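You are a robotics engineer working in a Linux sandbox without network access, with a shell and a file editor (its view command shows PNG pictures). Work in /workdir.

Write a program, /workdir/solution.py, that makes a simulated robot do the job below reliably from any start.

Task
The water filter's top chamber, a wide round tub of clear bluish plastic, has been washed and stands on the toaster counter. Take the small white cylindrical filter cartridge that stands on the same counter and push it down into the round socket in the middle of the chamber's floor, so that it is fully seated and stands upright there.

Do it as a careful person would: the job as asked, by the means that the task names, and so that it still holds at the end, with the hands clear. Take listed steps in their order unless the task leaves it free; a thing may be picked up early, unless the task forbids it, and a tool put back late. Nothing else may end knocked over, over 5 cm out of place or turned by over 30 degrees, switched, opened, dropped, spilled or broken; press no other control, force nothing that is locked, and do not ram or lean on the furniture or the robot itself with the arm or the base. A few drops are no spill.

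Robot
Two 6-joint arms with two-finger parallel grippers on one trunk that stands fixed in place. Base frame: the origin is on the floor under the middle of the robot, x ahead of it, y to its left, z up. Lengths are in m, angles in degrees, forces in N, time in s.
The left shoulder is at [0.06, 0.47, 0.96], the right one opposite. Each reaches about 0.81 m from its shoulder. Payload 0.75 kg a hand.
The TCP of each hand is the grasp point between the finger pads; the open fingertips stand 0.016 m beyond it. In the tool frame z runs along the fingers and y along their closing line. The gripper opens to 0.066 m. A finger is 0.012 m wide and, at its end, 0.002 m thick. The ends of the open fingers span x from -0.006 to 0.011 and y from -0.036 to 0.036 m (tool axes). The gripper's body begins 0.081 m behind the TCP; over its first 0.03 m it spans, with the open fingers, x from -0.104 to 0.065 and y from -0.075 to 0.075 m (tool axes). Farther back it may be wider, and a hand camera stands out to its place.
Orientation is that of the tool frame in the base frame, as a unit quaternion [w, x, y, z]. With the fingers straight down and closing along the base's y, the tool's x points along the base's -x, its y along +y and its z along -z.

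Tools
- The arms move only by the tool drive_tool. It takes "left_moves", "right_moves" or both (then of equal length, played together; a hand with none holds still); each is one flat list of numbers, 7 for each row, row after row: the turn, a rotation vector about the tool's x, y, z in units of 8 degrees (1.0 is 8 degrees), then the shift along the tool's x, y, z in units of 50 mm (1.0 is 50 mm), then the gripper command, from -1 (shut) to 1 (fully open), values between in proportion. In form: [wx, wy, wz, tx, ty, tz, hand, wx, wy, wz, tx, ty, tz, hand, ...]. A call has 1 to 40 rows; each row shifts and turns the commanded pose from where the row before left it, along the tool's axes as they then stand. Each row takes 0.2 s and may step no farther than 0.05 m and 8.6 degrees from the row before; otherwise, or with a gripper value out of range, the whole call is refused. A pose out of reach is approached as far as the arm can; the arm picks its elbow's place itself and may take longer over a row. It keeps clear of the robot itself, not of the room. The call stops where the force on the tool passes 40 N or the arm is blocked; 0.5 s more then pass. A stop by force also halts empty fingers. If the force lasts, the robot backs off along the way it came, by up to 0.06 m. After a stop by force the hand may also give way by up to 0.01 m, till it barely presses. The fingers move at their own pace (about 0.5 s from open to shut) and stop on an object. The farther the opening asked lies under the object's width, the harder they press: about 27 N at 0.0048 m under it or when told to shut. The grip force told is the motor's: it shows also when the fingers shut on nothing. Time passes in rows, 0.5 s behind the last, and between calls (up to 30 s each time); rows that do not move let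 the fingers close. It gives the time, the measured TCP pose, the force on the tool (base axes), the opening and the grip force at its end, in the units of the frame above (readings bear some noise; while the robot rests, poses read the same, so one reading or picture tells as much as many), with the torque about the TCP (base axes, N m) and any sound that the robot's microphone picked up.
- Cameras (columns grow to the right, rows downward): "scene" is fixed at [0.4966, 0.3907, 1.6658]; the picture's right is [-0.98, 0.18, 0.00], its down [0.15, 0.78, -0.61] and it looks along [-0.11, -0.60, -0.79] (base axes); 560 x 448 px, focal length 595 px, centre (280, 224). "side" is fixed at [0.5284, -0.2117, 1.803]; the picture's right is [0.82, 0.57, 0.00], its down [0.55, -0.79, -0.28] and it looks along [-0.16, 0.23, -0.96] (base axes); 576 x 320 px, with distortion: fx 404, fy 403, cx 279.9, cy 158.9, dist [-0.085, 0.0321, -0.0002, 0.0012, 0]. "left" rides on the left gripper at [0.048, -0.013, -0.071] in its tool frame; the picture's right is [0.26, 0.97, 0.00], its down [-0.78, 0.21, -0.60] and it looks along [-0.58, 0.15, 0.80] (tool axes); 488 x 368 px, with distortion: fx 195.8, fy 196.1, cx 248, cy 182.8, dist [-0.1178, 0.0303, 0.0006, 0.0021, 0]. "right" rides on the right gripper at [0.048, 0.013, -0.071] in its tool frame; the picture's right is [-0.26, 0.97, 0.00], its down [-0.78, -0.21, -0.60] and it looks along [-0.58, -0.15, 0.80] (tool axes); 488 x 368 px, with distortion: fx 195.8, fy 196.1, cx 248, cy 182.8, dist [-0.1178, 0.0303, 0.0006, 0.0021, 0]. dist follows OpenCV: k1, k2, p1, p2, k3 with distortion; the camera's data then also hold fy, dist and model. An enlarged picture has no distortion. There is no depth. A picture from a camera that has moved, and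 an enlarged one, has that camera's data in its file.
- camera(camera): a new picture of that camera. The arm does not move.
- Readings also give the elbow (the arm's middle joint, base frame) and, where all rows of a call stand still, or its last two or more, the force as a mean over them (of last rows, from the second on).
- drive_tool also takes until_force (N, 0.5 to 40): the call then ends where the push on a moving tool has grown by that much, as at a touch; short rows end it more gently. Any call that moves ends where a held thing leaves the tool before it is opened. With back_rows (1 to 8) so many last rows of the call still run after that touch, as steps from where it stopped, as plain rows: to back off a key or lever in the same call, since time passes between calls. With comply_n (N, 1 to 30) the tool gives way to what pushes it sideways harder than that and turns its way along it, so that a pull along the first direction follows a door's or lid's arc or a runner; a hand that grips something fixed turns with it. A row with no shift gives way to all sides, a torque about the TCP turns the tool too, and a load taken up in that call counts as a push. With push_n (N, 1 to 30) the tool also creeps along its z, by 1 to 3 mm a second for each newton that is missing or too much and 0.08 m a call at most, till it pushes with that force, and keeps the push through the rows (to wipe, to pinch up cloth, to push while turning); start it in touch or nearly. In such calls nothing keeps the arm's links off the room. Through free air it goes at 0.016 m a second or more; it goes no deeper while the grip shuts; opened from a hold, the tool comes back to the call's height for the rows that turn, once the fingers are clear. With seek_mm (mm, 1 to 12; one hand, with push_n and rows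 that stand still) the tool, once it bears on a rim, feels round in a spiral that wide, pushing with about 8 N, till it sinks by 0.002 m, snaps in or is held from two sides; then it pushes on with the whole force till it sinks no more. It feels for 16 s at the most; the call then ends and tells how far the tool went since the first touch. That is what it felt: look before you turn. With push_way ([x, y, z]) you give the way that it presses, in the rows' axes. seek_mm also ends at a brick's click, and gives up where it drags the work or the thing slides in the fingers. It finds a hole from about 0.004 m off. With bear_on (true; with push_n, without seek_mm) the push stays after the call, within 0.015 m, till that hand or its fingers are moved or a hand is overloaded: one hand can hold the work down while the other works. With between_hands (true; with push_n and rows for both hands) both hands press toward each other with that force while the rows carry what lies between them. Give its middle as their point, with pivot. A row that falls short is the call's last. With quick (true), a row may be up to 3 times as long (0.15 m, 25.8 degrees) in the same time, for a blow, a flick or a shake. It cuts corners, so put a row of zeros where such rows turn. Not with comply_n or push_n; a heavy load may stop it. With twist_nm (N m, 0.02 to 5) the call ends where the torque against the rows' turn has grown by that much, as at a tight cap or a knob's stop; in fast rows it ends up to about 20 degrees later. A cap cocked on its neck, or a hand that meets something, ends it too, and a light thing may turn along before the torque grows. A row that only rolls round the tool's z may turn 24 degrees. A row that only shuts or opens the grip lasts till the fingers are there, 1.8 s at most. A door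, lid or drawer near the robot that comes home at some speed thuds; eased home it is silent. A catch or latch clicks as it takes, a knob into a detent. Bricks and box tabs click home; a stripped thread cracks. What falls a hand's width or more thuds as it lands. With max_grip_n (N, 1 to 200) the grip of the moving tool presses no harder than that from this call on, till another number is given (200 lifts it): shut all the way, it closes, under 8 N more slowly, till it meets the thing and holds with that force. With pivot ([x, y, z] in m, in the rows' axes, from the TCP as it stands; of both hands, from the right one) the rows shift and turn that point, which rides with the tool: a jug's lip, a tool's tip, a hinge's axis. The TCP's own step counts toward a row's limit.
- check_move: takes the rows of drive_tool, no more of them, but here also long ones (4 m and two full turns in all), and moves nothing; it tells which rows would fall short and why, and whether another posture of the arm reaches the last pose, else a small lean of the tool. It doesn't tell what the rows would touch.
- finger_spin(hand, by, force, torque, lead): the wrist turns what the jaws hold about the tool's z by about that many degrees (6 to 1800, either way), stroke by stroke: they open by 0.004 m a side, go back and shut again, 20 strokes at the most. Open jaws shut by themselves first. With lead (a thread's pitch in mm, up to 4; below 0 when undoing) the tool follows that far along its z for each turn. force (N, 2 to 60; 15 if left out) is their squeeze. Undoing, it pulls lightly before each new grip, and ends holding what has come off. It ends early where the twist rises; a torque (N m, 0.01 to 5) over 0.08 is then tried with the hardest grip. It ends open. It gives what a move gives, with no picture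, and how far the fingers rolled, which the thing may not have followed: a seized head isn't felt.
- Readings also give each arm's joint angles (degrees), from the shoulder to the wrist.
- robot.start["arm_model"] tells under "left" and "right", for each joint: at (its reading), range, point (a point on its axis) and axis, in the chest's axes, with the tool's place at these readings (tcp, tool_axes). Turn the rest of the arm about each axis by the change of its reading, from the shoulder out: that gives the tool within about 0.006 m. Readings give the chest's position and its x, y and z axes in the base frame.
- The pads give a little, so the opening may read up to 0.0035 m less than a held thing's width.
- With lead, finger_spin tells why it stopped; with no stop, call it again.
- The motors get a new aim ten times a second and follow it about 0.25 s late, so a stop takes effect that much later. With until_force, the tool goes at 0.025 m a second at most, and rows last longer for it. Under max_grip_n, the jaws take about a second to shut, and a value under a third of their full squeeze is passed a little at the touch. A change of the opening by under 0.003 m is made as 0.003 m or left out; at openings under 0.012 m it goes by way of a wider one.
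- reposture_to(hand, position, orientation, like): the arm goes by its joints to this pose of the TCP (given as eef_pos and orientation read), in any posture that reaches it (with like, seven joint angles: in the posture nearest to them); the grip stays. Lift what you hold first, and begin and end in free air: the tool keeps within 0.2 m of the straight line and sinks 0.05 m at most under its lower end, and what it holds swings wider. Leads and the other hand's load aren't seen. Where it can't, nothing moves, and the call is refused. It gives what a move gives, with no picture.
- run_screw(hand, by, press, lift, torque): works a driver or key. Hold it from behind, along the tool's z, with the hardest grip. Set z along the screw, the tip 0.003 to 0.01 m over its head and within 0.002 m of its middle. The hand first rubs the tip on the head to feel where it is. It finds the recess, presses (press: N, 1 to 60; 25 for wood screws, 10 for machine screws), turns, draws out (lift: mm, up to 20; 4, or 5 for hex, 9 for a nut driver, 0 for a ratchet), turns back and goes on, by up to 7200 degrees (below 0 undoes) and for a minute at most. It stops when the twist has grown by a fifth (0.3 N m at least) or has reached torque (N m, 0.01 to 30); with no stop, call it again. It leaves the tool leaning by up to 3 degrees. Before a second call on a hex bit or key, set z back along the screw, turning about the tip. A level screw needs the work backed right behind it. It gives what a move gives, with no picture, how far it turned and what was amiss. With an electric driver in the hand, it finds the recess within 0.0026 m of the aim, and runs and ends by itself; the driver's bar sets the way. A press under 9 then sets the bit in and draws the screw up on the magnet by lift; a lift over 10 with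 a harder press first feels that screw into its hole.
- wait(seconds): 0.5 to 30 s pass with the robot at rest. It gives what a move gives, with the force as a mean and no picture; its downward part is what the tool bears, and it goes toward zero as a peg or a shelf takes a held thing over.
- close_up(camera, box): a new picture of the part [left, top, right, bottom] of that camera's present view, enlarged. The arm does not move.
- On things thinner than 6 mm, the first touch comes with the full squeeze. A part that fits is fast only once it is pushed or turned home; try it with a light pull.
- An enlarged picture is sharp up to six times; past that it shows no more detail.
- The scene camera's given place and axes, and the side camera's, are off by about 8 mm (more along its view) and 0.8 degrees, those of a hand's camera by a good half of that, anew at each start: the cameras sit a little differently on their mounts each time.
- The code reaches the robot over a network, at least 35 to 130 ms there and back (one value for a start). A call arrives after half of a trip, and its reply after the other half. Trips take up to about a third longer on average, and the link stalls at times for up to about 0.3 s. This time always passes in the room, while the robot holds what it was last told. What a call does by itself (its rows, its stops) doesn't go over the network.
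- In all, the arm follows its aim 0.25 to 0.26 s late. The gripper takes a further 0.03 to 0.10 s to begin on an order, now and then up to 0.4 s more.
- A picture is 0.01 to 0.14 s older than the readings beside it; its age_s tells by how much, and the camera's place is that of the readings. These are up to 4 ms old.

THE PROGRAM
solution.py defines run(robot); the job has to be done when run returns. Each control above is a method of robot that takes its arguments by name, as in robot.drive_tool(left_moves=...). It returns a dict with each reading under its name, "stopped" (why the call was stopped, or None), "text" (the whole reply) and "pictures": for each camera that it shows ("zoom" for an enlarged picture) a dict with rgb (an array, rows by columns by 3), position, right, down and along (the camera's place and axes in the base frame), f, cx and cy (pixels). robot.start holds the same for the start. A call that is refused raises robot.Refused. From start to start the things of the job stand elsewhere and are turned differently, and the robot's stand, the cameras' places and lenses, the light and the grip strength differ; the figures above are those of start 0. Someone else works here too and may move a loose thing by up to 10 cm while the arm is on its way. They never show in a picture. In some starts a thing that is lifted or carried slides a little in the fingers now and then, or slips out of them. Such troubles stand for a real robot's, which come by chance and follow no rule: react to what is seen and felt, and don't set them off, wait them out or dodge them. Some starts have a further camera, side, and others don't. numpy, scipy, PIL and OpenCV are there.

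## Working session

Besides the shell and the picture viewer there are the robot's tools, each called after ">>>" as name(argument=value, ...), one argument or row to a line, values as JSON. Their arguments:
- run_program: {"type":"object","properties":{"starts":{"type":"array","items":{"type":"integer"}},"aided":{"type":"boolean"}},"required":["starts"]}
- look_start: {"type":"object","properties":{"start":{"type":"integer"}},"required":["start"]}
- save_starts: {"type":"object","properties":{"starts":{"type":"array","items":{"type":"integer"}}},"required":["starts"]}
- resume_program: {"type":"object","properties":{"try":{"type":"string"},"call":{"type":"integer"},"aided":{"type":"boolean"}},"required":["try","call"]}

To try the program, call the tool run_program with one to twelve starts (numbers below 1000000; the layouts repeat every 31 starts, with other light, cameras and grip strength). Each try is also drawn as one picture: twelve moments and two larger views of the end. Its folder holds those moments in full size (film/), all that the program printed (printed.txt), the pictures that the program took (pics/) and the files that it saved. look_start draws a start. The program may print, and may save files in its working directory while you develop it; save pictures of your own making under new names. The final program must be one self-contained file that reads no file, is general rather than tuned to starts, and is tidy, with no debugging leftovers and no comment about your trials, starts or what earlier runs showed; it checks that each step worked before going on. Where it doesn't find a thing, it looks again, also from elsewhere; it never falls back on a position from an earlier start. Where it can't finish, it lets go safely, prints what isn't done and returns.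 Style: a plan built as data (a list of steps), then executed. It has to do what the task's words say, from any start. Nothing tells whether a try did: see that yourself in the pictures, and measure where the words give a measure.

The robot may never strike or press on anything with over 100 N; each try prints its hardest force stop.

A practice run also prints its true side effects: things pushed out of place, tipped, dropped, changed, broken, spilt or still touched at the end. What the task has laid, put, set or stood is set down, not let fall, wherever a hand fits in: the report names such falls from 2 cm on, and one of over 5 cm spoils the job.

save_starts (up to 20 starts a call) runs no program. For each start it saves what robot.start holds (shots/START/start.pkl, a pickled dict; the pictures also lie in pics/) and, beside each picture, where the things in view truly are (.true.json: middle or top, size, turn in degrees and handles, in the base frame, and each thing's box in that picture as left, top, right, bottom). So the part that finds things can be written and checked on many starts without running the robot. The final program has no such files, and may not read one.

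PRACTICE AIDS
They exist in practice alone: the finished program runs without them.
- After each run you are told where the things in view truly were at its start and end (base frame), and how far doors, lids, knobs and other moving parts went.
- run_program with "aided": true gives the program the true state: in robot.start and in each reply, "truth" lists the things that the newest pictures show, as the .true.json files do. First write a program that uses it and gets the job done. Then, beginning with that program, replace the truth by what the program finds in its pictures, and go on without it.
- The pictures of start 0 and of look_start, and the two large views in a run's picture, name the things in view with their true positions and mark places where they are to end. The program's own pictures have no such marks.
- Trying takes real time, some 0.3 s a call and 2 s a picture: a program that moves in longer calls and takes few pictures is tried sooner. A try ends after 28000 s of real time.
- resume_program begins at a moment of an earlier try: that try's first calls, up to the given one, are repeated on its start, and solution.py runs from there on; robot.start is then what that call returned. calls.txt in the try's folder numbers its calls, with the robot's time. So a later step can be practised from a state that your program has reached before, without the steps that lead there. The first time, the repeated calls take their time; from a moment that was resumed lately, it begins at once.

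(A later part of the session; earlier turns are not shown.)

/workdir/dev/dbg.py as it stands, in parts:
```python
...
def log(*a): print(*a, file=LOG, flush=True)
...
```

```bash
cd /workdir; cat > dev/lg.sh <<'E'
#!/bin/sh
# lg.sh run from_t to_t : compact log between two robot times
awk -v a=$2 -v b=$3 '/^  drive/{t=substr($4,2)+0} t>=a && t<=b' /workdir/runs/$1/log.txt | sed 's/ q \[[^]]*\]//; s/ \(fo\|ri\|se\)[0-9].* all/ all/; s/ (the readings.*//; s/(right hand): //; s/(left hand): //; s/  */ /g' | cut -c1-170
E
chmod +x dev/lg.sh; dev/lg.sh 021_start7 26 50; echo ...;  dev/lg.sh 021_start7 88 120
```

```text
 drive r n3 t27.3 [ 560.4 -158. 964.8] [33.1 42.6 0.6] D498 F [3.1, 4.9, 7.5] w65.9 
see_cart [ 562.9 -161.4 915.7] [0.6 0.2] [-0.3 2.2] all0.90 TRUE c [ 569. -171. 947.] tilt 0 c-k [ 9. -181. 0.]
 drive r n2 t28.8 [ 557.5 -161.3 955.2] [32.9 42. 0.2] D493 F [5.0, 5.2, 6.0] w65.9 
see_cart [ 562.6 -161. 915.3] [0.5 0. ] [-0.3 2.2] all0.89 TRUE c [ 569. -171. 947.] tilt 0 c-k [ 9. -181. 0.]
 drive r n2 t31.0 [ 557.5 -161.7 954.3] [32.9 42. 0.2] D493 F [1.8, 4.1, 5.8] w41.3 
held h37.4 [0.1 0.2 0.1] lean 42.6 roll -0.1 all0.93 TRUE c [ 569. -172. 948.] tilt 0 c-k [ 9. -182. 1.]
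== done pick t 31.0 right 42 0.04
 drive r n3 t32.5 [ 556.2 -164.1 959.3] [32.9 40.3 -1. ] D498 F [-6.8, -6.2, -9.0] w41.3 
 drive r n2 t33.7 [ 558.3 -162. 970.8] [32.8 41.2 -0.4] D501 F [2.4, 0.4, -9.1] w41.3 
held h36.9 [0.2 0.5 0.2] lean 42.3 roll -0.0 all0.93 TRUE c [ 569. -172. 964.] tilt 1 c-k [ 9. -182. 17.]
 drive r n10 t36.6 [ 560.9 -159.8 1080.4] [33. 42. -0.4] D546 F [-3.4, -5.3, -11.2] w42.4 
held h56.1 [ 2.7 -0.5 1.2] lean 24.6 roll -2.5 all0.59 TRUE c [ 571. -168. 1051.] tilt 14 c-k [ 11. -178. 104.]
== done lift t 36.6 right
 drive r n12 t40.7 [ 434.9 -51.1 1109.4] [16.6 48.4 -0.4] D501 F [11.2, 14.8, 2.9] w42.4 
held h56.0 [3.7 0.4 2. ] lean 29.2 roll -1.0 all0.93 TRUE c [ 448. -54. 1081.] tilt 19 c-k [-112. -64. 134.]
see_tub [553.3 20.5 916.2] [-1. 1.7] all0.94 TRUE [560. 10. 955.]
== done carry_to_tub t 40.7 right
 drive r n10 t43.8 [ 492.3 -16.8 1105.7] [12.8 35.7 1.3] D591 F [-21.4, -23.2, -16.0] w42.4 
held h56.1 [ 3. -0.4 1.7] lean 29.1 roll -1.0 all0.92 TRUE c [ 498. -20. 1078.] tilt 6 c-k [-62. -30. 131.]
track foot [-59.1 -27.2 132.2] tub [558.5 15. 915. ] [-1. 1.7] gap 96.6 all0.94 TRUE c [ 499. -20. 1078.] tilt 6 c-k [-61. -30. 131.]
 drive r n9 t46.6 [ 531.1 -2.5 1050.5] [12.7 37.4 1.2] D593 F [-16.0, -18.1, -7.3] w42.4 
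held h55.6 [ 3.2 -0.5 1.8] lean 28.9 roll -1.2 all0.93 TRUE c [ 538. -6. 1023.] tilt 8 c-k [-22. -16. 76.]
track foot [-18.2 -13.2 78.5] tub [558.1 15.6 914.4] [-1. 1.7] gap 65.0 all0.95 TRUE c [ 538. -6. 1023.] tilt 8 c-k [-22. -16. 76.]
!! SETBACK /enter_tub the cartridge has turned too far in the fingers
 drive r n7 t48.3 [ 525.2 -5.6 1044.2] [13.2 35.9 0.6] D590 F [-22.2, -24.4, -12.8] w42.4 stopped in row 4 the force on the tool passed its limit at 40 N
!! SETBACK the right arm was stopped: stopped in row 4 the force on the tool passed its limit at 40 N
...
 drive r n4 t89.2 [456.9 -92.5 956.2] [44.9 42. 0.1] D479 F [2.0, 3.7, 6.3] w65.9 
see_cart [461.3 -92.5 914.5] [0.4 0.1] [-0.8 1.8] all0.91 TRUE c [ 469. -103. 947.] tilt 0 c-k [ -91. -113. 0.]
 drive r n2 t91.3 [457.2 -92.8 955.3] [44.9 42. 0.1] D479 F [-1.9, -0.4, 7.6] w41.6 
held h39.3 [0.8 0.1 0.7] lean 42.5 roll -0.1 all0.92 TRUE c [ 469. -104. 948.] tilt 0 c-k [ -91. -114. 1.]
== done pick t 91.3 right 42 0.04
 drive r n3 t92.8 [455.6 -93.8 960.2] [44.7 40.7 -1.6] D485 F [-4.1, -5.8, -8.8] w41.6 
 drive r n2 t93.9 [456.6 -93.4 974.3] [44.7 41.4 -0.6] D486 F [-1.9, -2.5, -10.6] w41.6 
held h39.2 [0.8 0.3 0.8] lean 42.5 roll -0.1 all0.89 TRUE c [ 468. -104. 966.] tilt 1 c-k [ -92. -114. 19.]
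 drive r n9 t96.5 [ 460. -89.7 1081.9] [44.6 41.6 -0.5] D535 F [-2.5, -3.3, -11.4] w42.4 
held h58.9 [ 2.9 -0. 1.7] lean 31.0 roll -0.9 all0.92 TRUE c [ 471. -99. 1052.] tilt 10 c-k [ -89. -109. 105.]
== done lift t 96.5 right
 drive r n8 t99.8 [ 432.8 -50.8 1107.3] [16.9 48.6 0.1] D498 F [10.5, 18.2, 5.5] w42.4 
held h59.0 [ 3.2 -0.4 1.9] lean 31.2 roll -0.6 all0.94 TRUE c [ 447. -54. 1077.] tilt 17 c-k [-113. -64. 130.]
see_tub [553.3 19.7 916.1] [-1.1 1.8] all0.94 TRUE [560. 10. 955.]
== done carry_to_tub t 99.8 right
 drive r n10 t102.9 [ 495.5 -18.6 1107.8] [12.7 36.5 1.1] D590 F [-19.8, -23.4, -15.4] w42.4 
held h58.8 [ 2.5 -0.7 1.5] lean 30.9 roll -0.7 all0.94 TRUE c [ 502. -21. 1077.] tilt 5 c-k [-58. -31. 130.]
track foot [-56. -29. 132.] tub [558.4 14.7 914.7] [-1.1 1.8] gap 100.8 all0.97 TRUE c [ 502. -21. 1077.] tilt 5 c-k [-58. -31. 130.]
 drive r n9 t105.7 [ 530. -0.4 1061.2] [13.1 39.3 1. ] D591 F [5.6, 5.8, 8.5] w42.4 
held h59.6 [ 2.9 -0.7 1.7] lean 31.0 roll -0.8 all0.96 TRUE c [ 538. -3. 1029.] tilt 8 c-k [-22. -13. 82.]
track foot [-18. -10.5 85.3] tub [557.4 15.5 914.5] [-1.1 1.8] gap 74.1 all0.96 TRUE c [ 538. -3. 1028.] tilt 8 c-k [-22. -13. 81.]
 drive r n5 t107.8 [ 548.6 11.5 1025.8] [13.3 38.3 0.5] D601 F [-22.4, -25.0, -10.7] w42.4 
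held h55.5 [ 2.9 -0.4 1.7] lean 30.5 roll -0.3 all0.93 TRUE c [556. 8. 998.] tilt 7 c-k [-4. -2. 51.]
track foot [-0.7 0.8 53.8] tub [557.7 15.5 914.5] [-1.1 1.8] gap 61.9 all0.94 TRUE c [556. 8. 998.] tilt 7 c-k [-4. -2. 51.]
 drive r n2 t109.5 [551.2 10.5 993. ] [12.8 36.9 0. ] D596 F [-23.7, -26.4, -9.5] w42.4 stopped in row 2 the force on the tool passed its limit at 40 N
!! SETBACK /enter_tub the right arm was stopped: stopped in row 2 the force on the tool passed its limit at 40 N
 drive r n2 t110.8 [550.9 11. 995.4] [13. 36.9 0.2] D597 F [-24.0, -25.2, -7.8] w57.5 
== done let_go t 110.8 right
 drive r n5 t112.4 [ 543.8 3.1 1018.9] [12.9 35.1 -0.2] D600 F [-9.8, -9.1, -9.9] w57.5 
 drive r n3 t113.6 [ 543.1 2.5 1030.7] [12.8 36.1 -0.3] D601 F [-1.1, -1.7, -9.2] w57.5 
 drive r n10 t116.3 [ 496.8 -32.4 1112.2] [13.3 38.1 0.4] D580 F [20.6, 23.0, 9.8] w57.5 
 drive r n2 t117.3 [ 494. -35. 1098.4] [13.8 36.8 0.4] D574 F [16.2, 17.4, 7.3] w57.5 
 drive r n2 t118.4 [ 493.8 -35.3 1098.2] [13.9 36.7 0.1] D574 F [20.9, 22.9, 11.3] w65.6 
== done withdraw t 118.4 right
 drive l n2 t119.4 [ 290.4 453.8 1158. ] [183.9 0.6 0.1] D461 F [-0.1, 0.2, 0.3] w65.9 
== done withdraw t 119.4 left
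room [557.7 15.5 914.5] [561.9 -11.2 910. ]
```

```bash
cd /workdir; ls; ls dev; cat dev/act.py
```

```text
dev
m.png
m2.png
m_right.png
m_scene.png
m_side.png
pics
runs
shots
solution.py
start0
summ.py
act.py
act_v1.py
base.py
build.sh
cal.py
collect.py
dbg.py
exp1.py
exp2.py
exp3.py
exp4.py
exp5.py
exp6.py
last.py
lg.sh
meas.py
mont.py
prof.py
prof2.py
prof3.py
reach.py
sum.sh
t1.py
t2.py
tf.py
tf2.py
tq.py
ts.py
tt.py
tv.py
vis.py


SHOULDER = np.array([0.06, 0.47, 0.96])
WRIST = 0.2                             # from the TCP back to the wrist
STRETCH = 0.586                         # farthest from its shoulder that the wrist works well
WORKTOP = 0.91                          # usual height of a counter, where searches begin
PAD = np.array([0.003, 0.0, 0.005])     # middle of the pads in the tool frame
FINGERS_DOWN = np.diag([1.0, -1.0, -1.0])
SWING = 13.0                            # least angle of the hand off the arm's plane, for the wrist's stops
OPEN, LOOSE, SHUT = 0.066, 0.058, 0.0   # openings of the fingers
SEAT, COLLAR = 0.011, 0.024             # heights of the socket's floor and top over the chamber's base
KNOB = 0.067                            # height on the cartridge at which its knob is held
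PUSH = 32.0                             # N
ATTEMPTS = 7


class Setback(Exception):
    """A step did not work; the job is made safe, looked over and planned anew."""


def hand_axes(bearing, lean, roll=0.0):
    """Fingers down, then leaning towards the bearing, with the camera on top."""
    return Rotation.from_euler('ZXY', [bearing, roll, -lean], degrees=True).as_matrix() @ FINGERS_DOWN


def ahead(axes):
    """The level direction in which the hand leans."""
    return unit(np.cross(axes[:, 1], -UP))


def apart(a, b):
    return np.hypot(*(a - b)[:2])


def hand_outline(opening):
    """Points along the hand's lower edges, in the tool frame."""
    half = opening / 2
    lines = [((-0.003, half + 0.002, 0.016), (-0.027, half + 0.026, -0.048)),
             ((-0.020, half + 0.026, -0.048), (-0.020, half + 0.026, -0.081)),
             ((-0.025, 0.052, -0.06), (-0.025, 0.052, -0.09)),
             ((-0.021, 0.0, -0.081), (-0.021, 0.075, -0.081)),
             ((-0.021, 0.075, -0.081), (-0.021, 0.075, -0.105)),
             ((-0.029, 0.0, -0.092), (-0.029, 0.035, -0.092)),
             ((-0.029, 0.025, -0.102), (-0.104, 0.025, -0.102)),
             ((-0.029, 0.0, -0.102), (-0.104, 0.0, -0.102))]
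    points = np.vstack([np.linspace(a, b, 20) for a, b in lines])
    return np.vstack([points, points * [1, -1, 1]])


def headroom(place, axes, tub, opening, margin=0.002):
    """How high over the chamber's rim those parts of the hand are that come within margin of its wall."""
    points = place + hand_outline(opening) @ axes.T - tub
    radius, height = TUB['rim']
    at_wall = np.abs(np.hypot(*points[:, :2].T) - radius + 0.002) < 0.002 + margin
    return np.min(points[at_wall, 2] - height, initial=1.0)


class Arm:
    """One arm with its camera. Its poses are the readings, levelled by what the camera has seen."""

    def __init__(self, job, side):
        self.job, self.side = job, side
        self.sign = 1 if side == 'left' else -1
        self.shoulder = SHOULDER * [1, self.sign, 1]
        self.aim = self.reading()[1]
        self.skew = np.eye(3)
        self.mount, self.mount_quality = np.zeros(3), 0.0
        self.grip = OPEN
        self.held = None                # foot and axis of the cartridge in the tool frame
        self.carry = self.aim           # the hand's axes with it, kept steady against the joints' friction
        self.lens = View(job.robot.camera(camera=side)['pictures'][side])
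        self.eye, self.gaze = (self.lens.eye - self.place) @ self.axes, self.axes.T @ self.lens.axes

    def reading(self):
        w, x, y, z = self.job.reply[self.side + '_orientation']
        return np.array(self.job.reply[self.side + '_eef_pos']), Rotation.from_quat([x, y, z, w]).as_matrix()

    @property
    def place(self):
        return self.reading()[0]

    @property
    def axes(self):
        return self.skew @ self.reading()[1]

    @property
    def opening(self):
        return self.job.reply[self.side + '_gripper_width']

    @property
    def force(self):
        return np.array(self.job.reply[self.side + '_contact_force'])

    def held_pose(self):
        """The foot and the axis of the held cartridge."""
        foot, axis = self.held
        return self.place + self.axes @ foot, self.axes @ axis

    def bearing(self, place):
        return np.degrees(np.arctan2(*(place - self.shoulder)[1::-1]))

    def stance(self, place, lean, swing=SWING):
        """The hand's axes for working at a place, swung towards the arm's own side."""
        return hand_axes(self.bearing(place) + self.sign * swing, lean)

    def angles(self, place, axes):
        """Swing (0 to 360, between the wrist's stops), lean and roll of the hand."""
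        bearing, roll, pitch = Rotation.from_matrix(axes @ FINGERS_DOWN).as_euler('ZXY', degrees=True)
        return np.array([self.sign * (bearing - self.bearing(place)) % 360, -pitch, roll])

    def wrist(self, place, axes):
        return place - WRIST * self.skew.T @ axes[:, 2] - self.shoulder

    def stretch(self, place, axes):
        return np.linalg.norm(self.wrist(place, axes))

    def drawn_in(self, place, axes, limit=STRETCH - 0.012):
        """The place, moved level towards the shoulder as far as the reach demands."""
        wrist = self.wrist(place, axes)
        excess = np.hypot(*wrist[:2]) - np.sqrt(limit ** 2 - wrist[2] ** 2)
        return place - max(excess, 0) * unit(wrist * [1, 1, 0])

    def least_lean(self, pad, least=40):
        """The steepest lean at which the pads reach a place."""
        for lean in range(least, 66):
            axes = self.stance(pad, lean)
            if self.stretch(pad - axes @ PAD, axes) < STRETCH:
                break
        return lean

    def drive(self, rows, **options):
        """Plays rows of (turn in degrees, shift in m), both in the commanded tool frame."""
        for first in range(0, len(rows), 40):
            moves = [float(x) for turned, shift in rows[first:first + 40]
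                     for x in (*turned / 8, *shift / 0.05, 2 * self.grip / OPEN - 1)]
            self.job.reply = self.job.robot.drive_tool(**{self.side + '_moves': moves}, **options)
            if self.job.reply['stopped']:
                self.aim = self.reading()[1]
                return self.job.reply['stopped']
            for turned, _ in rows[first:first + 40]:
                self.aim = self.aim @ turn(np.radians(turned))

    def shift(self, way, count, **options):
        return self.drive([(np.zeros(3), self.aim.T @ way / count)] * count, **options)

    def move(self, place, axes=None, step=0.03):
        """Commands the way from where the tool is to the pose; the soft joints may stop short of it."""
        axes = self.axes if axes is None else axes
        start, lead = self.place, self.aim @ self.axes.T
        first, last = self.angles(start, self.axes), self.angles(place, axes)
        last[0] = np.clip(last[0], 2, 358)
        for count in itertools.count(int(np.linalg.norm(place - start) / step) + 1):
            aims = [self.aim]
            for share in np.arange(1, count + 1) / count:
                swing, lean, roll = first + share * (last - first)
                aims.append(lead @ hand_axes(self.bearing(start + share * (place - start)) + self.sign * swing, lean, roll))
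            turns = Rotation.from_matrix([a.T @ b for a, b in zip(aims, aims[1:])]).as_rotvec(degrees=True)
            if np.linalg.norm(turns, axis=1).max() < min(7, 300 * step):
                break
        rows = [(turned, aim.T @ (place - start) / count) for turned, aim in zip(turns, aims)]
        if stopped := self.drive(rows):
            raise Setback(f'the {self.side} arm was stopped: {stopped}')

    def settle(self, place, axes, step, within):
        for _ in range(4):
            self.move(place, axes, step)
            if np.linalg.norm(self.place - place) < within:
                break

        self.grip = opening
        self.shift(np.zeros(3), 2)

    def view(self, around=None, span=0.0):
        """A picture from the hand, enlarged if a place is given, with the fingers masked."""
        place, axes = self.reading()
        if around is None:
            view = View(self.job.robot.camera(camera=self.side)['pictures'][self.side])
        else:
            self.lens.eye, self.lens.axes = place + self.axes @ (self.eye - self.mount), self.axes @ self.gaze
            view = self.job.close_up(self.side, self.lens, around, span)
        view.eye = place + self.skew @ (view.eye - place - axes @ self.mount)
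        view.axes = self.skew @ view.axes
        hide_fingers(view, place, self.axes, self.opening)
        return view

    def find_fingers(self):
        """Measures where the camera truly sits, from the open fingertips in its picture."""
        if self.mount_quality < 0.9:
            view = self.view(self.place + 0.008 * self.axes[:, 2], 0.062)
            view.free[:] = 1
            fit = fit_fingers(view, self.place, self.axes, self.opening)
            if fit.share() > max(self.mount_quality, 0.6):
                self.mount, self.mount_quality = self.mount + self.axes.T @ (fit.place - self.place), fit.share()

    def level(self, fit):
        """Takes the fitted thing as standing upright, corrects the readings by it and gives its place."""
        correction = tipping(fit.up, UP)
        self.skew = correction @ self.skew
        return self.place + correction @ (fit.place - self.place)


class Job:
    """What is known of the chamber (tub) and the cartridge, and the steps that a plan is made of."""

    def __init__(self, robot):
        self.robot, self.reply = robot, robot.start
        self.arms = [Arm(self, 'right'), Arm(self, 'left')]
        self.tub = self.cartridge = self.taken_from = None

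    # Looking

    def close_up(self, camera, view, around, span):
        """An enlarged picture that reaches span (m) to either side of a place."""
        size = np.array(view.rgb.shape[1::-1])
        half = size / size[0] * np.clip(view.focal[0] * span / np.linalg.norm(around - view.eye), size[0] / 12, size[0] / 2)
        middle = np.clip(view.project(around), half, size - half)
        box = [int(x) for x in np.r_[middle - half, middle + half]]
        return View(self.robot.close_up(camera=camera, box=box)['pictures']['zoom'])

    def search_tub(self, view, places):
        score, place = tub_guess(view, places)
        fit = fit_tub(view, tub_guess(view, grid(place, [0.012, 0.012, 0.024], [0.003, 0.003, 0.004]))[1])
        return fit if score > 0.3 and fit.share('rim') > 0.7 and fit.share('rim', 'floor', 'base') > 0.55 else None

    def match_cartridge(self, view, place, span, depth):
        """The upright cartridge within span of a place, and within depth of its height."""
        levels = np.arange(-depth, depth + 1e-6, 0.008)
        guesses = [seal_guesses(view, grid(place + level * UP, [span, span, 0], [0.0015] * 3), 1)[0] for level in levels]
        fit = fit_cartridge(view, [(place, UP)] + [(guess, UP) for _, guess in guesses])
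        sure = fit.share() > 0.6 and fit.share() + 0.5 * fit.share('seal') > 0.9
        return fit if sure and fit.up[2] > np.cos(np.radians(12)) else None

    def search_cartridge(self, view, places, enlarge):
        pixels = view.project(places + 0.05 * UP)
        places = places[(pixels > 0).all(1) & (pixels < view.rgb.shape[1::-1]).all(1)]
        for _, guess in seal_guesses(view, places, 5) if len(places) else []:
            if fit := self.match_cartridge(enlarge(guess + 0.04 * UP, 0.08), guess, 0.03, 0.024):
                return fit

    def look_from_room(self):
        worktop = np.array([0.62, 0.0, WORKTOP])
        for camera in ('scene', 'side'):
            if camera in self.robot.start['pictures'] and (self.tub is None or self.cartridge is None):
                view = View(self.robot.camera(camera=camera)['pictures'][camera])
                if self.tub is None and (fit := self.search_tub(view, grid(worktop, [0.3, 0.55, 0], [0.008] * 3))):
                    self.tub = np.r_[fit.place[:2], WORKTOP]
                if self.cartridge is None and (fit := self.search_cartridge(
                        view, grid(worktop, [0.3, 0.55, 0], [0.002] * 3), partial(self.close_up, camera, view))):
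                    self.cartridge = np.r_[fit.place[:2], WORKTOP]

    def tub_view(self, arm):
        view = arm.view()
        if arm.held or self.cartridge is not None:
            foot, axis = arm.held_pose() if arm.held else (self.cartridge, UP)
            hide_cartridge(view, foot, tipping(UP, axis))
        return view

    def see_tub(self, arm, middle, span):
        fit = self.search_tub(self.tub_view(arm), grid(middle, [span, span, 0.012], [0.005, 0.005, 0.012]))
        if fit:
            self.tub = arm.level(fit)
        return fit

    def track_tub(self, arm):
        """Measures the chamber anew from just above it or within it."""
        view = self.tub_view(arm)
        for reach in (0.008, 0.02):
            fit = fit_tub(view, self.tub, tilt=1.5, reach=reach)
            if fit.share() > 0.6:
                self.tub = fit.place
                return
        raise Setback('the chamber is not where it was seen')

    def see_cartridge(self, arm, middle, span, level=True):
        """Looks closely at a place, then all round it; gives the fit, if the cartridge stands there."""
        fit = self.match_cartridge(arm.view(middle + 0.045 * UP, 0.07), middle, 0.02, 0.016)
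        if not fit and span:
            fit = self.search_cartridge(arm.view(), grid(middle, [span, span, 0], [0.002] * 3), arm.view)
        if fit:
            self.cartridge = arm.level(fit) if level else fit.place
        return fit

    def see_held(self, arm, must=True):
        """Checks that the cartridge is still in the fingers and measures how it sits there."""
        if arm.opening < 0.01:
            arm.held = self.cartridge = None
            raise Setback('the cartridge is not in the fingers')
        foot, axis = arm.held_pose()
        view = arm.view(foot + PROFILE[2, 1] * axis, 0.045)
        fit = fit_cartridge(view, [(foot, axis)], 3.0)
        if fit.share() < 0.7:
            pad = arm.place + arm.axes @ PAD
            heights = (KNOB - 0.003, KNOB + 0.003) if arm.opening < 0.03 else (0.032, 0.038, 0.044, 0.05, 0.056)
            axes = [turn(np.radians(angle) * arm.axes[:, 1]) @ axis for angle in range(-18, 19, 6)]
            fit = max(fit, fit_cartridge(view, [(pad - h * a, a) for a in axes for h in heights]), key=Fit.share)
        if fit.share() > 0.5:
            arm.held = (fit.place - arm.place) @ arm.axes, fit.up @ arm.axes
        elif must:
            raise Setback('the cartridge is not seen in the fingers')

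    # Getting about

    def look_over(self, arm, place):
        axes = arm.stance(place, 58)
        arm.move(arm.drawn_in(place - 0.17 * ahead(axes) + 0.23 * UP, axes, 0.55), axes)

    def park(self, arm):
        home = np.array([0.29, arm.sign * 0.45, 1.16])
        swing, lean, _ = arm.angles(arm.place, arm.axes)
        if abs(arm.place[1]) < 0.4 or arm.place[0] > 0.42:
            arm.move(home, arm.axes if abs(lean) < 10 else arm.stance(home, lean, max(swing, 25)), 0.04)

    def bring_up(self, arm):
        """Clears the other arm away and turns this hand so that its camera is on top."""
        for other in self.arms:
            if other is not arm:
                self.park(other)
        if arm.angles(arm.place, arm.axes)[0] > 90:
            ready = np.array([0.30, arm.sign * 0.33, 1.17])
            arm.move(ready, arm.stance(ready, 0, 25), 0.04)
            arm.move(ready + 0.06 * UP, arm.stance(ready, 30, 25))

    def rise(self, arm):
        """Takes the hand straight up until it and its load are over the chamber's rim, and a little back."""
        axes, floor = arm.axes, WORKTOP if self.tub is None else self.tub[2]
        for height, back, limit in ((0.125, 0.0, STRETCH + 0.014), (0.185, 0.04, STRETCH - 0.01)):
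            if arm.place[2] < floor + height - 0.01:
                place = np.r_[arm.place[:2], floor + height] - back * ahead(axes)
                arm.settle(arm.drawn_in(place, axes, limit), axes, 0.01, 0.012)

    def bring_foot(self, arm, place, step, most_tilt=11):
        """Moves the held cartridge so that its foot comes to the place, as upright as the reach allows."""
        foot, axis = arm.held
        upright = tipping(arm.axes @ axis, UP) @ arm.axes
        upright = turn(np.radians(arm.sign * (SWING - arm.angles(place, upright)[0])) * UP) @ upright
        for tilt in range(most_tilt + 1):
            axes = turn(np.radians(tilt) * upright[:, 1]) @ upright
            if arm.stretch(place - axes @ foot, axes) < STRETCH + 0.008:
                break
        else:
            raise Setback('the cartridge has turned too far in the fingers')
        if Rotation.from_matrix(arm.carry.T @ axes).magnitude() > np.radians(2.5):
            arm.carry = axes
        arm.move(place - arm.carry @ foot, arm.carry, step)

    def guide_foot(self, arm, place, step):
        """Moves the foot to a place counted from the chamber's base, and measures both anew."""
        self.bring_foot(arm, self.tub + place, step)
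        self.see_held(arm)
        self.track_tub(arm)

    def close_on(self, arm, axes, height):
        """Brings the pads to that height on the standing cartridge and shuts them."""
        for _ in range(6):
            before = self.cartridge
            arm.move(before + height * UP - axes @ PAD, axes, 0.008)
            if not self.see_cartridge(arm, before, 0, level=False) or apart(self.cartridge, before) > 0.01:
                raise Setback('the cartridge moved between the fingers')
            miss = np.abs(self.cartridge + height * UP - arm.place - arm.axes @ PAD).max()
            if miss < 0.0018:
                break
        if miss > 0.005:
            raise Setback('the fingers do not come to the cartridge')
        arm.held, arm.carry = ((self.cartridge - arm.place) @ arm.axes, UP @ arm.axes), axes
        arm.set_grip(SHUT)
        self.see_held(arm)

    # Steps

    def survey(self):
        """Finds the chamber and the cartridge: from the room's cameras, else from the hands."""
        self.look_from_room()
        if self.tub is None or self.cartridge is None:
            for arm in self.arms:
                self.park(arm)
            self.look_from_room()
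        for arm in self.arms:
            for sideways in (0.1, 0.35, -0.05):
                if self.tub is None or self.cartridge is None:
                    spot = np.array([0.6, arm.sign * sideways, WORKTOP])
                    self.bring_up(arm)
                    self.look_over(arm, spot)
                    if self.tub is None:
                        self.see_tub(arm, spot, 0.25)
                    if self.cartridge is None:
                        self.see_cartridge(arm, spot, 0.3)
        if self.tub is None or self.cartridge is None:
            raise Setback('the %s was not found' % ('chamber' if self.tub is None else 'cartridge'))
        self.sight_tub(self.nearest_arm(self.cartridge))

    def sight_tub(self, arm):
        """Brings this arm's camera over the chamber and measures the chamber by it."""
        self.bring_up(arm)
        self.look_over(arm, self.tub)
        arm.find_fingers()
        if not self.see_tub(arm, self.tub, 0.12):
            self.tub = None
            raise Setback('the chamber is not where it was seen')

    def pick(self, arm, lean, height):
        """Closes in on the standing cartridge, looking again at each station, and takes it by its body."""
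        stations = [(0.09, 0.17), (0.05, 0.12), (0.02, 0.095), (0.005, height + 0.022)]
        station = 0
        for _ in range(16):
            before = self.cartridge
            if station == 0:
                axes = self.grasp_stance(arm, lean, height)
            back, up = stations[station]
            arm.move(arm.drawn_in(before - back * ahead(axes) + up * UP - axes @ PAD, axes, STRETCH + 0.005), axes,
                     0.03 if station == 0 else 0.012)
            arm.find_fingers()
            if not self.see_cartridge(arm, before, 0.16):
                raise Setback('the cartridge is not where it was seen')
            if apart(self.cartridge, before) > 0.012:
                if station > 1:
                    self.rise(arm)
                station = 0
            elif (station := station + 1) == len(stations):
                self.close_on(arm, axes, height)
                self.taken_from = self.cartridge
                return
        raise Setback('the cartridge does not keep still')

    def pick_for_socket(self, arm):
        lean, height = self.carrying_grip(arm)
        self.pick(arm, lean, min(height, 0.049))

    def pick_to_hand_over(self, arm):
        self.pick(arm, 45, 0.04)

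    def lift(self, arm):
        for height in (0.025, 0.125):
            place = arm.place + (self.taken_from[2] + height - arm.held_pose()[0][2]) * UP
            arm.settle(arm.drawn_in(place, arm.axes, STRETCH + 0.005), arm.axes, 0.012, 0.01)
            self.see_held(arm)
        self.cartridge = None

    def carry_to_tub(self, arm):
        """Carries the cartridge to the chamber's near side and measures the chamber from there."""
        for _ in range(5):
            tub = self.tub
            axes = arm.stance(tub, 48)
            arm.move(arm.drawn_in(tub - 0.14 * ahead(axes) + 0.185 * UP, axes), axes, 0.015)
            self.see_held(arm, must=False)
            if not self.see_tub(arm, tub, 0.12):
                self.tub = None
                self.look_from_room()
                self.tub = tub if self.tub is None else self.tub
            elif apart(self.tub, tub) < 0.01:
                return
        raise Setback('the chamber is not seen standing still')

    def enter_tub(self, arm):
        way = ahead(arm.stance(self.tub, 45))
        for back, up in ((0.06, 0.116), (0.02, 0.08), (0.0, 0.056), (0.0, 0.042)):
            self.guide_foot(arm, up * UP - back * way, 0.008)

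    def lower_into_socket(self, arm):
        """Centres the foot over the socket and lowers it, to the floor or till the hand is near the rim."""
        for _ in range(20):
            foot = arm.held_pose()[0] - self.tub
            off = np.hypot(*foot[:2])
            lowest = max(SEAT, foot[2] + 0.001 - headroom(arm.place, arm.axes, self.tub, arm.opening))
            inside = foot[2] < COLLAR - 0.003 and off < 0.007
            if inside and foot[2] < lowest + 0.003:
                return
            if off < 0.004 and lowest > COLLAR - 0.004:
                raise Setback('the cartridge sits too high in the fingers')
            centred = off < 0.002 and foot[2] < COLLAR + 0.012
            height = max(lowest - 0.001, foot[2] - 0.014) if inside or centred else COLLAR + 0.006
            self.guide_foot(arm, height * UP, 0.004)
        raise Setback('the cartridge did not go into the socket')

    def let_go(self, arm):
        self.cartridge = arm.held_pose()[0]
        arm.set_grip(LOOSE)
        arm.held = None

    def hold_knob(self, arm):
        """Takes the cartridge in the socket by its knob, where the fingers can bear on its shoulder."""
        knob = self.tub + (SEAT + KNOB) * UP
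        axes = arm.stance(knob, arm.least_lean(knob))
        arm.settle(arm.drawn_in(knob + 0.008 * UP - axes @ PAD, axes, STRETCH + 0.005), axes, 0.008, 0.006)
        self.track_tub(arm)
        if not self.see_cartridge(arm, self.tub + SEAT * UP, 0, level=False):
            raise Setback('the cartridge does not stand in the socket')
        self.close_on(arm, axes, KNOB)
        self.track_tub(arm)

    def press(self, arm):
        """Pushes straight down till the force has grown by PUSH, and checks that the cartridge took it."""
        stopped = arm.shift(-0.1 * UP, 40, until_force=PUSH)
        if not stopped:
            arm.shift(0.1 * UP, 20)
        self.see_held(arm)
        self.track_tub(arm)

    def set_down(self, arm):
        """Stands the cartridge beside the chamber, where both arms reach it."""
        side = np.sign(self.taken_from[1] - self.tub[1])
        spot = np.r_[self.tub[:2] + [-0.088, side * 0.118], self.taken_from[2]]
        for height, step in ((0.125, 0.015), (0.03, 0.012), (0.004, 0.006)):
            self.bring_foot(arm, spot + height * UP, step, 22)
            self.see_held(arm, must=False)
        for _ in range(6):
            before = arm.place[2]
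            arm.shift(-0.007 * UP, 2)
            if before - arm.place[2] < 0.002 and arm.held_pose()[0][2] < spot[2] + 0.012:
                break
        else:
            raise Setback('there is no counter under the cartridge')
        arm.shift(0.012 * UP, 2)
        self.let_go(arm)

    def withdraw(self, arm):
        self.rise(arm)
        arm.set_grip(OPEN)

    def inspect(self, arm):
        """Checks from above that the cartridge stands upright on the socket's floor."""
        self.track_tub(arm)
        fit = self.see_cartridge(arm, self.tub + SEAT * UP, 0, level=False)
        if not (fit and apart(fit.place, self.tub) < 0.008 and fit.place[2] < self.tub[2] + COLLAR - 0.003
                and fit.up[2] > np.cos(np.radians(5))):
            raise Setback('the cartridge does not stand upright in the socket')

    # Planning

    def nearest_arm(self, place):
        return min(self.arms, key=lambda arm: apart(place, arm.shoulder))

    def carrying_grip(self, arm):
        """The lean at which the arm reaches the socket, and the height on the cartridge at which it then has
        to hold it for the hand to stay over the rim."""
        pad = self.tub + (COLLAR + 0.046) * UP
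        lean = arm.least_lean(pad)
        axes = arm.stance(pad, lean)
        return lean, max(0.04, 0.046 + 0.013 - headroom(pad - axes @ PAD, axes, self.tub, 0.044))

    def grasp_stance(self, arm, lean, height):
        """The hand's axes for the cartridge on the counter: in reach, clear of the chamber, facing the counter."""
        options = []
        for extra in range(0, 21, 2):
            for swing in np.arange(SWING, 60, 4):
                axes = arm.stance(self.cartridge, lean + extra, swing)
                place = self.cartridge + height * UP - axes @ PAD
                gaps = [gap for gap in (0.006, 0.012, 0.02) if headroom(place, axes, self.tub, OPEN, gap) > gap / 4]
                if gaps and arm.stretch(place + 0.02 * UP, axes) < STRETCH + 0.005:
                    options.append((gaps[-1] - 0.0003 * abs(arm.bearing(place) + arm.sign * swing) - 0.002 * extra, axes))
        if not options:
            raise Setback('the cartridge cannot be reached')
        return max(options, key=lambda option: option[0])[1]

    def plan(self):
        """The steps, each with its arm, from the present state to the end of the job."""
        first = arm = self.nearest_arm(self.cartridge)
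        steps = []
        if apart(self.cartridge, self.tub) > 0.03:
            other, = (other for other in self.arms if other is not first)
            if self.carrying_grip(first)[1] > max(0.048, self.carrying_grip(other)[1] + 0.003):
                arm = other
                steps += [(step, first) for step in (self.pick_to_hand_over, self.lift, self.set_down, self.withdraw)]
                steps += [(self.sight_tub, arm)]
            steps += [(step, arm) for step in (self.pick_for_socket, self.lift, self.carry_to_tub, self.enter_tub,
                                               self.lower_into_socket, self.let_go)]
        return steps + [(step, arm) for step in (self.hold_knob, self.lower_into_socket, self.press, self.let_go,
                                                 self.withdraw, self.inspect, self.park)]

    def clearing_plan(self):
        """The steps that put down what a hand still holds and take the hands up."""
        steps = []
        for arm in self.arms:
            if arm.held and arm.opening < 0.01:
                arm.held = None
            if arm.held:
                foot = arm.held_pose()[0] - self.tub
                stands = foot[2] < (COLLAR - 0.003 if np.hypot(*foot[:2]) < 0.007 else 0.008)
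                steps += [(step, arm) for step in ([self.let_go] if stands else [self.rise, self.carry_to_tub, self.set_down])]
            steps += [(self.withdraw, arm)]
        return steps


def execute(plan):
    for step, arm in plan:
        step(arm)


def run(robot):
    job = Job(robot)
    for attempt in range(ATTEMPTS):
        try:
            if attempt:
                execute(job.clearing_plan())
                job.cartridge = None
            job.survey()
            execute(job.plan())
            print('Done: the cartridge is pressed home and stands upright in the socket.')
            return
        except (Setback, robot.Refused) as setback:
            print(f'Setback: {setback}.')
    print('Not done: the cartridge is not seated in the socket.')
```

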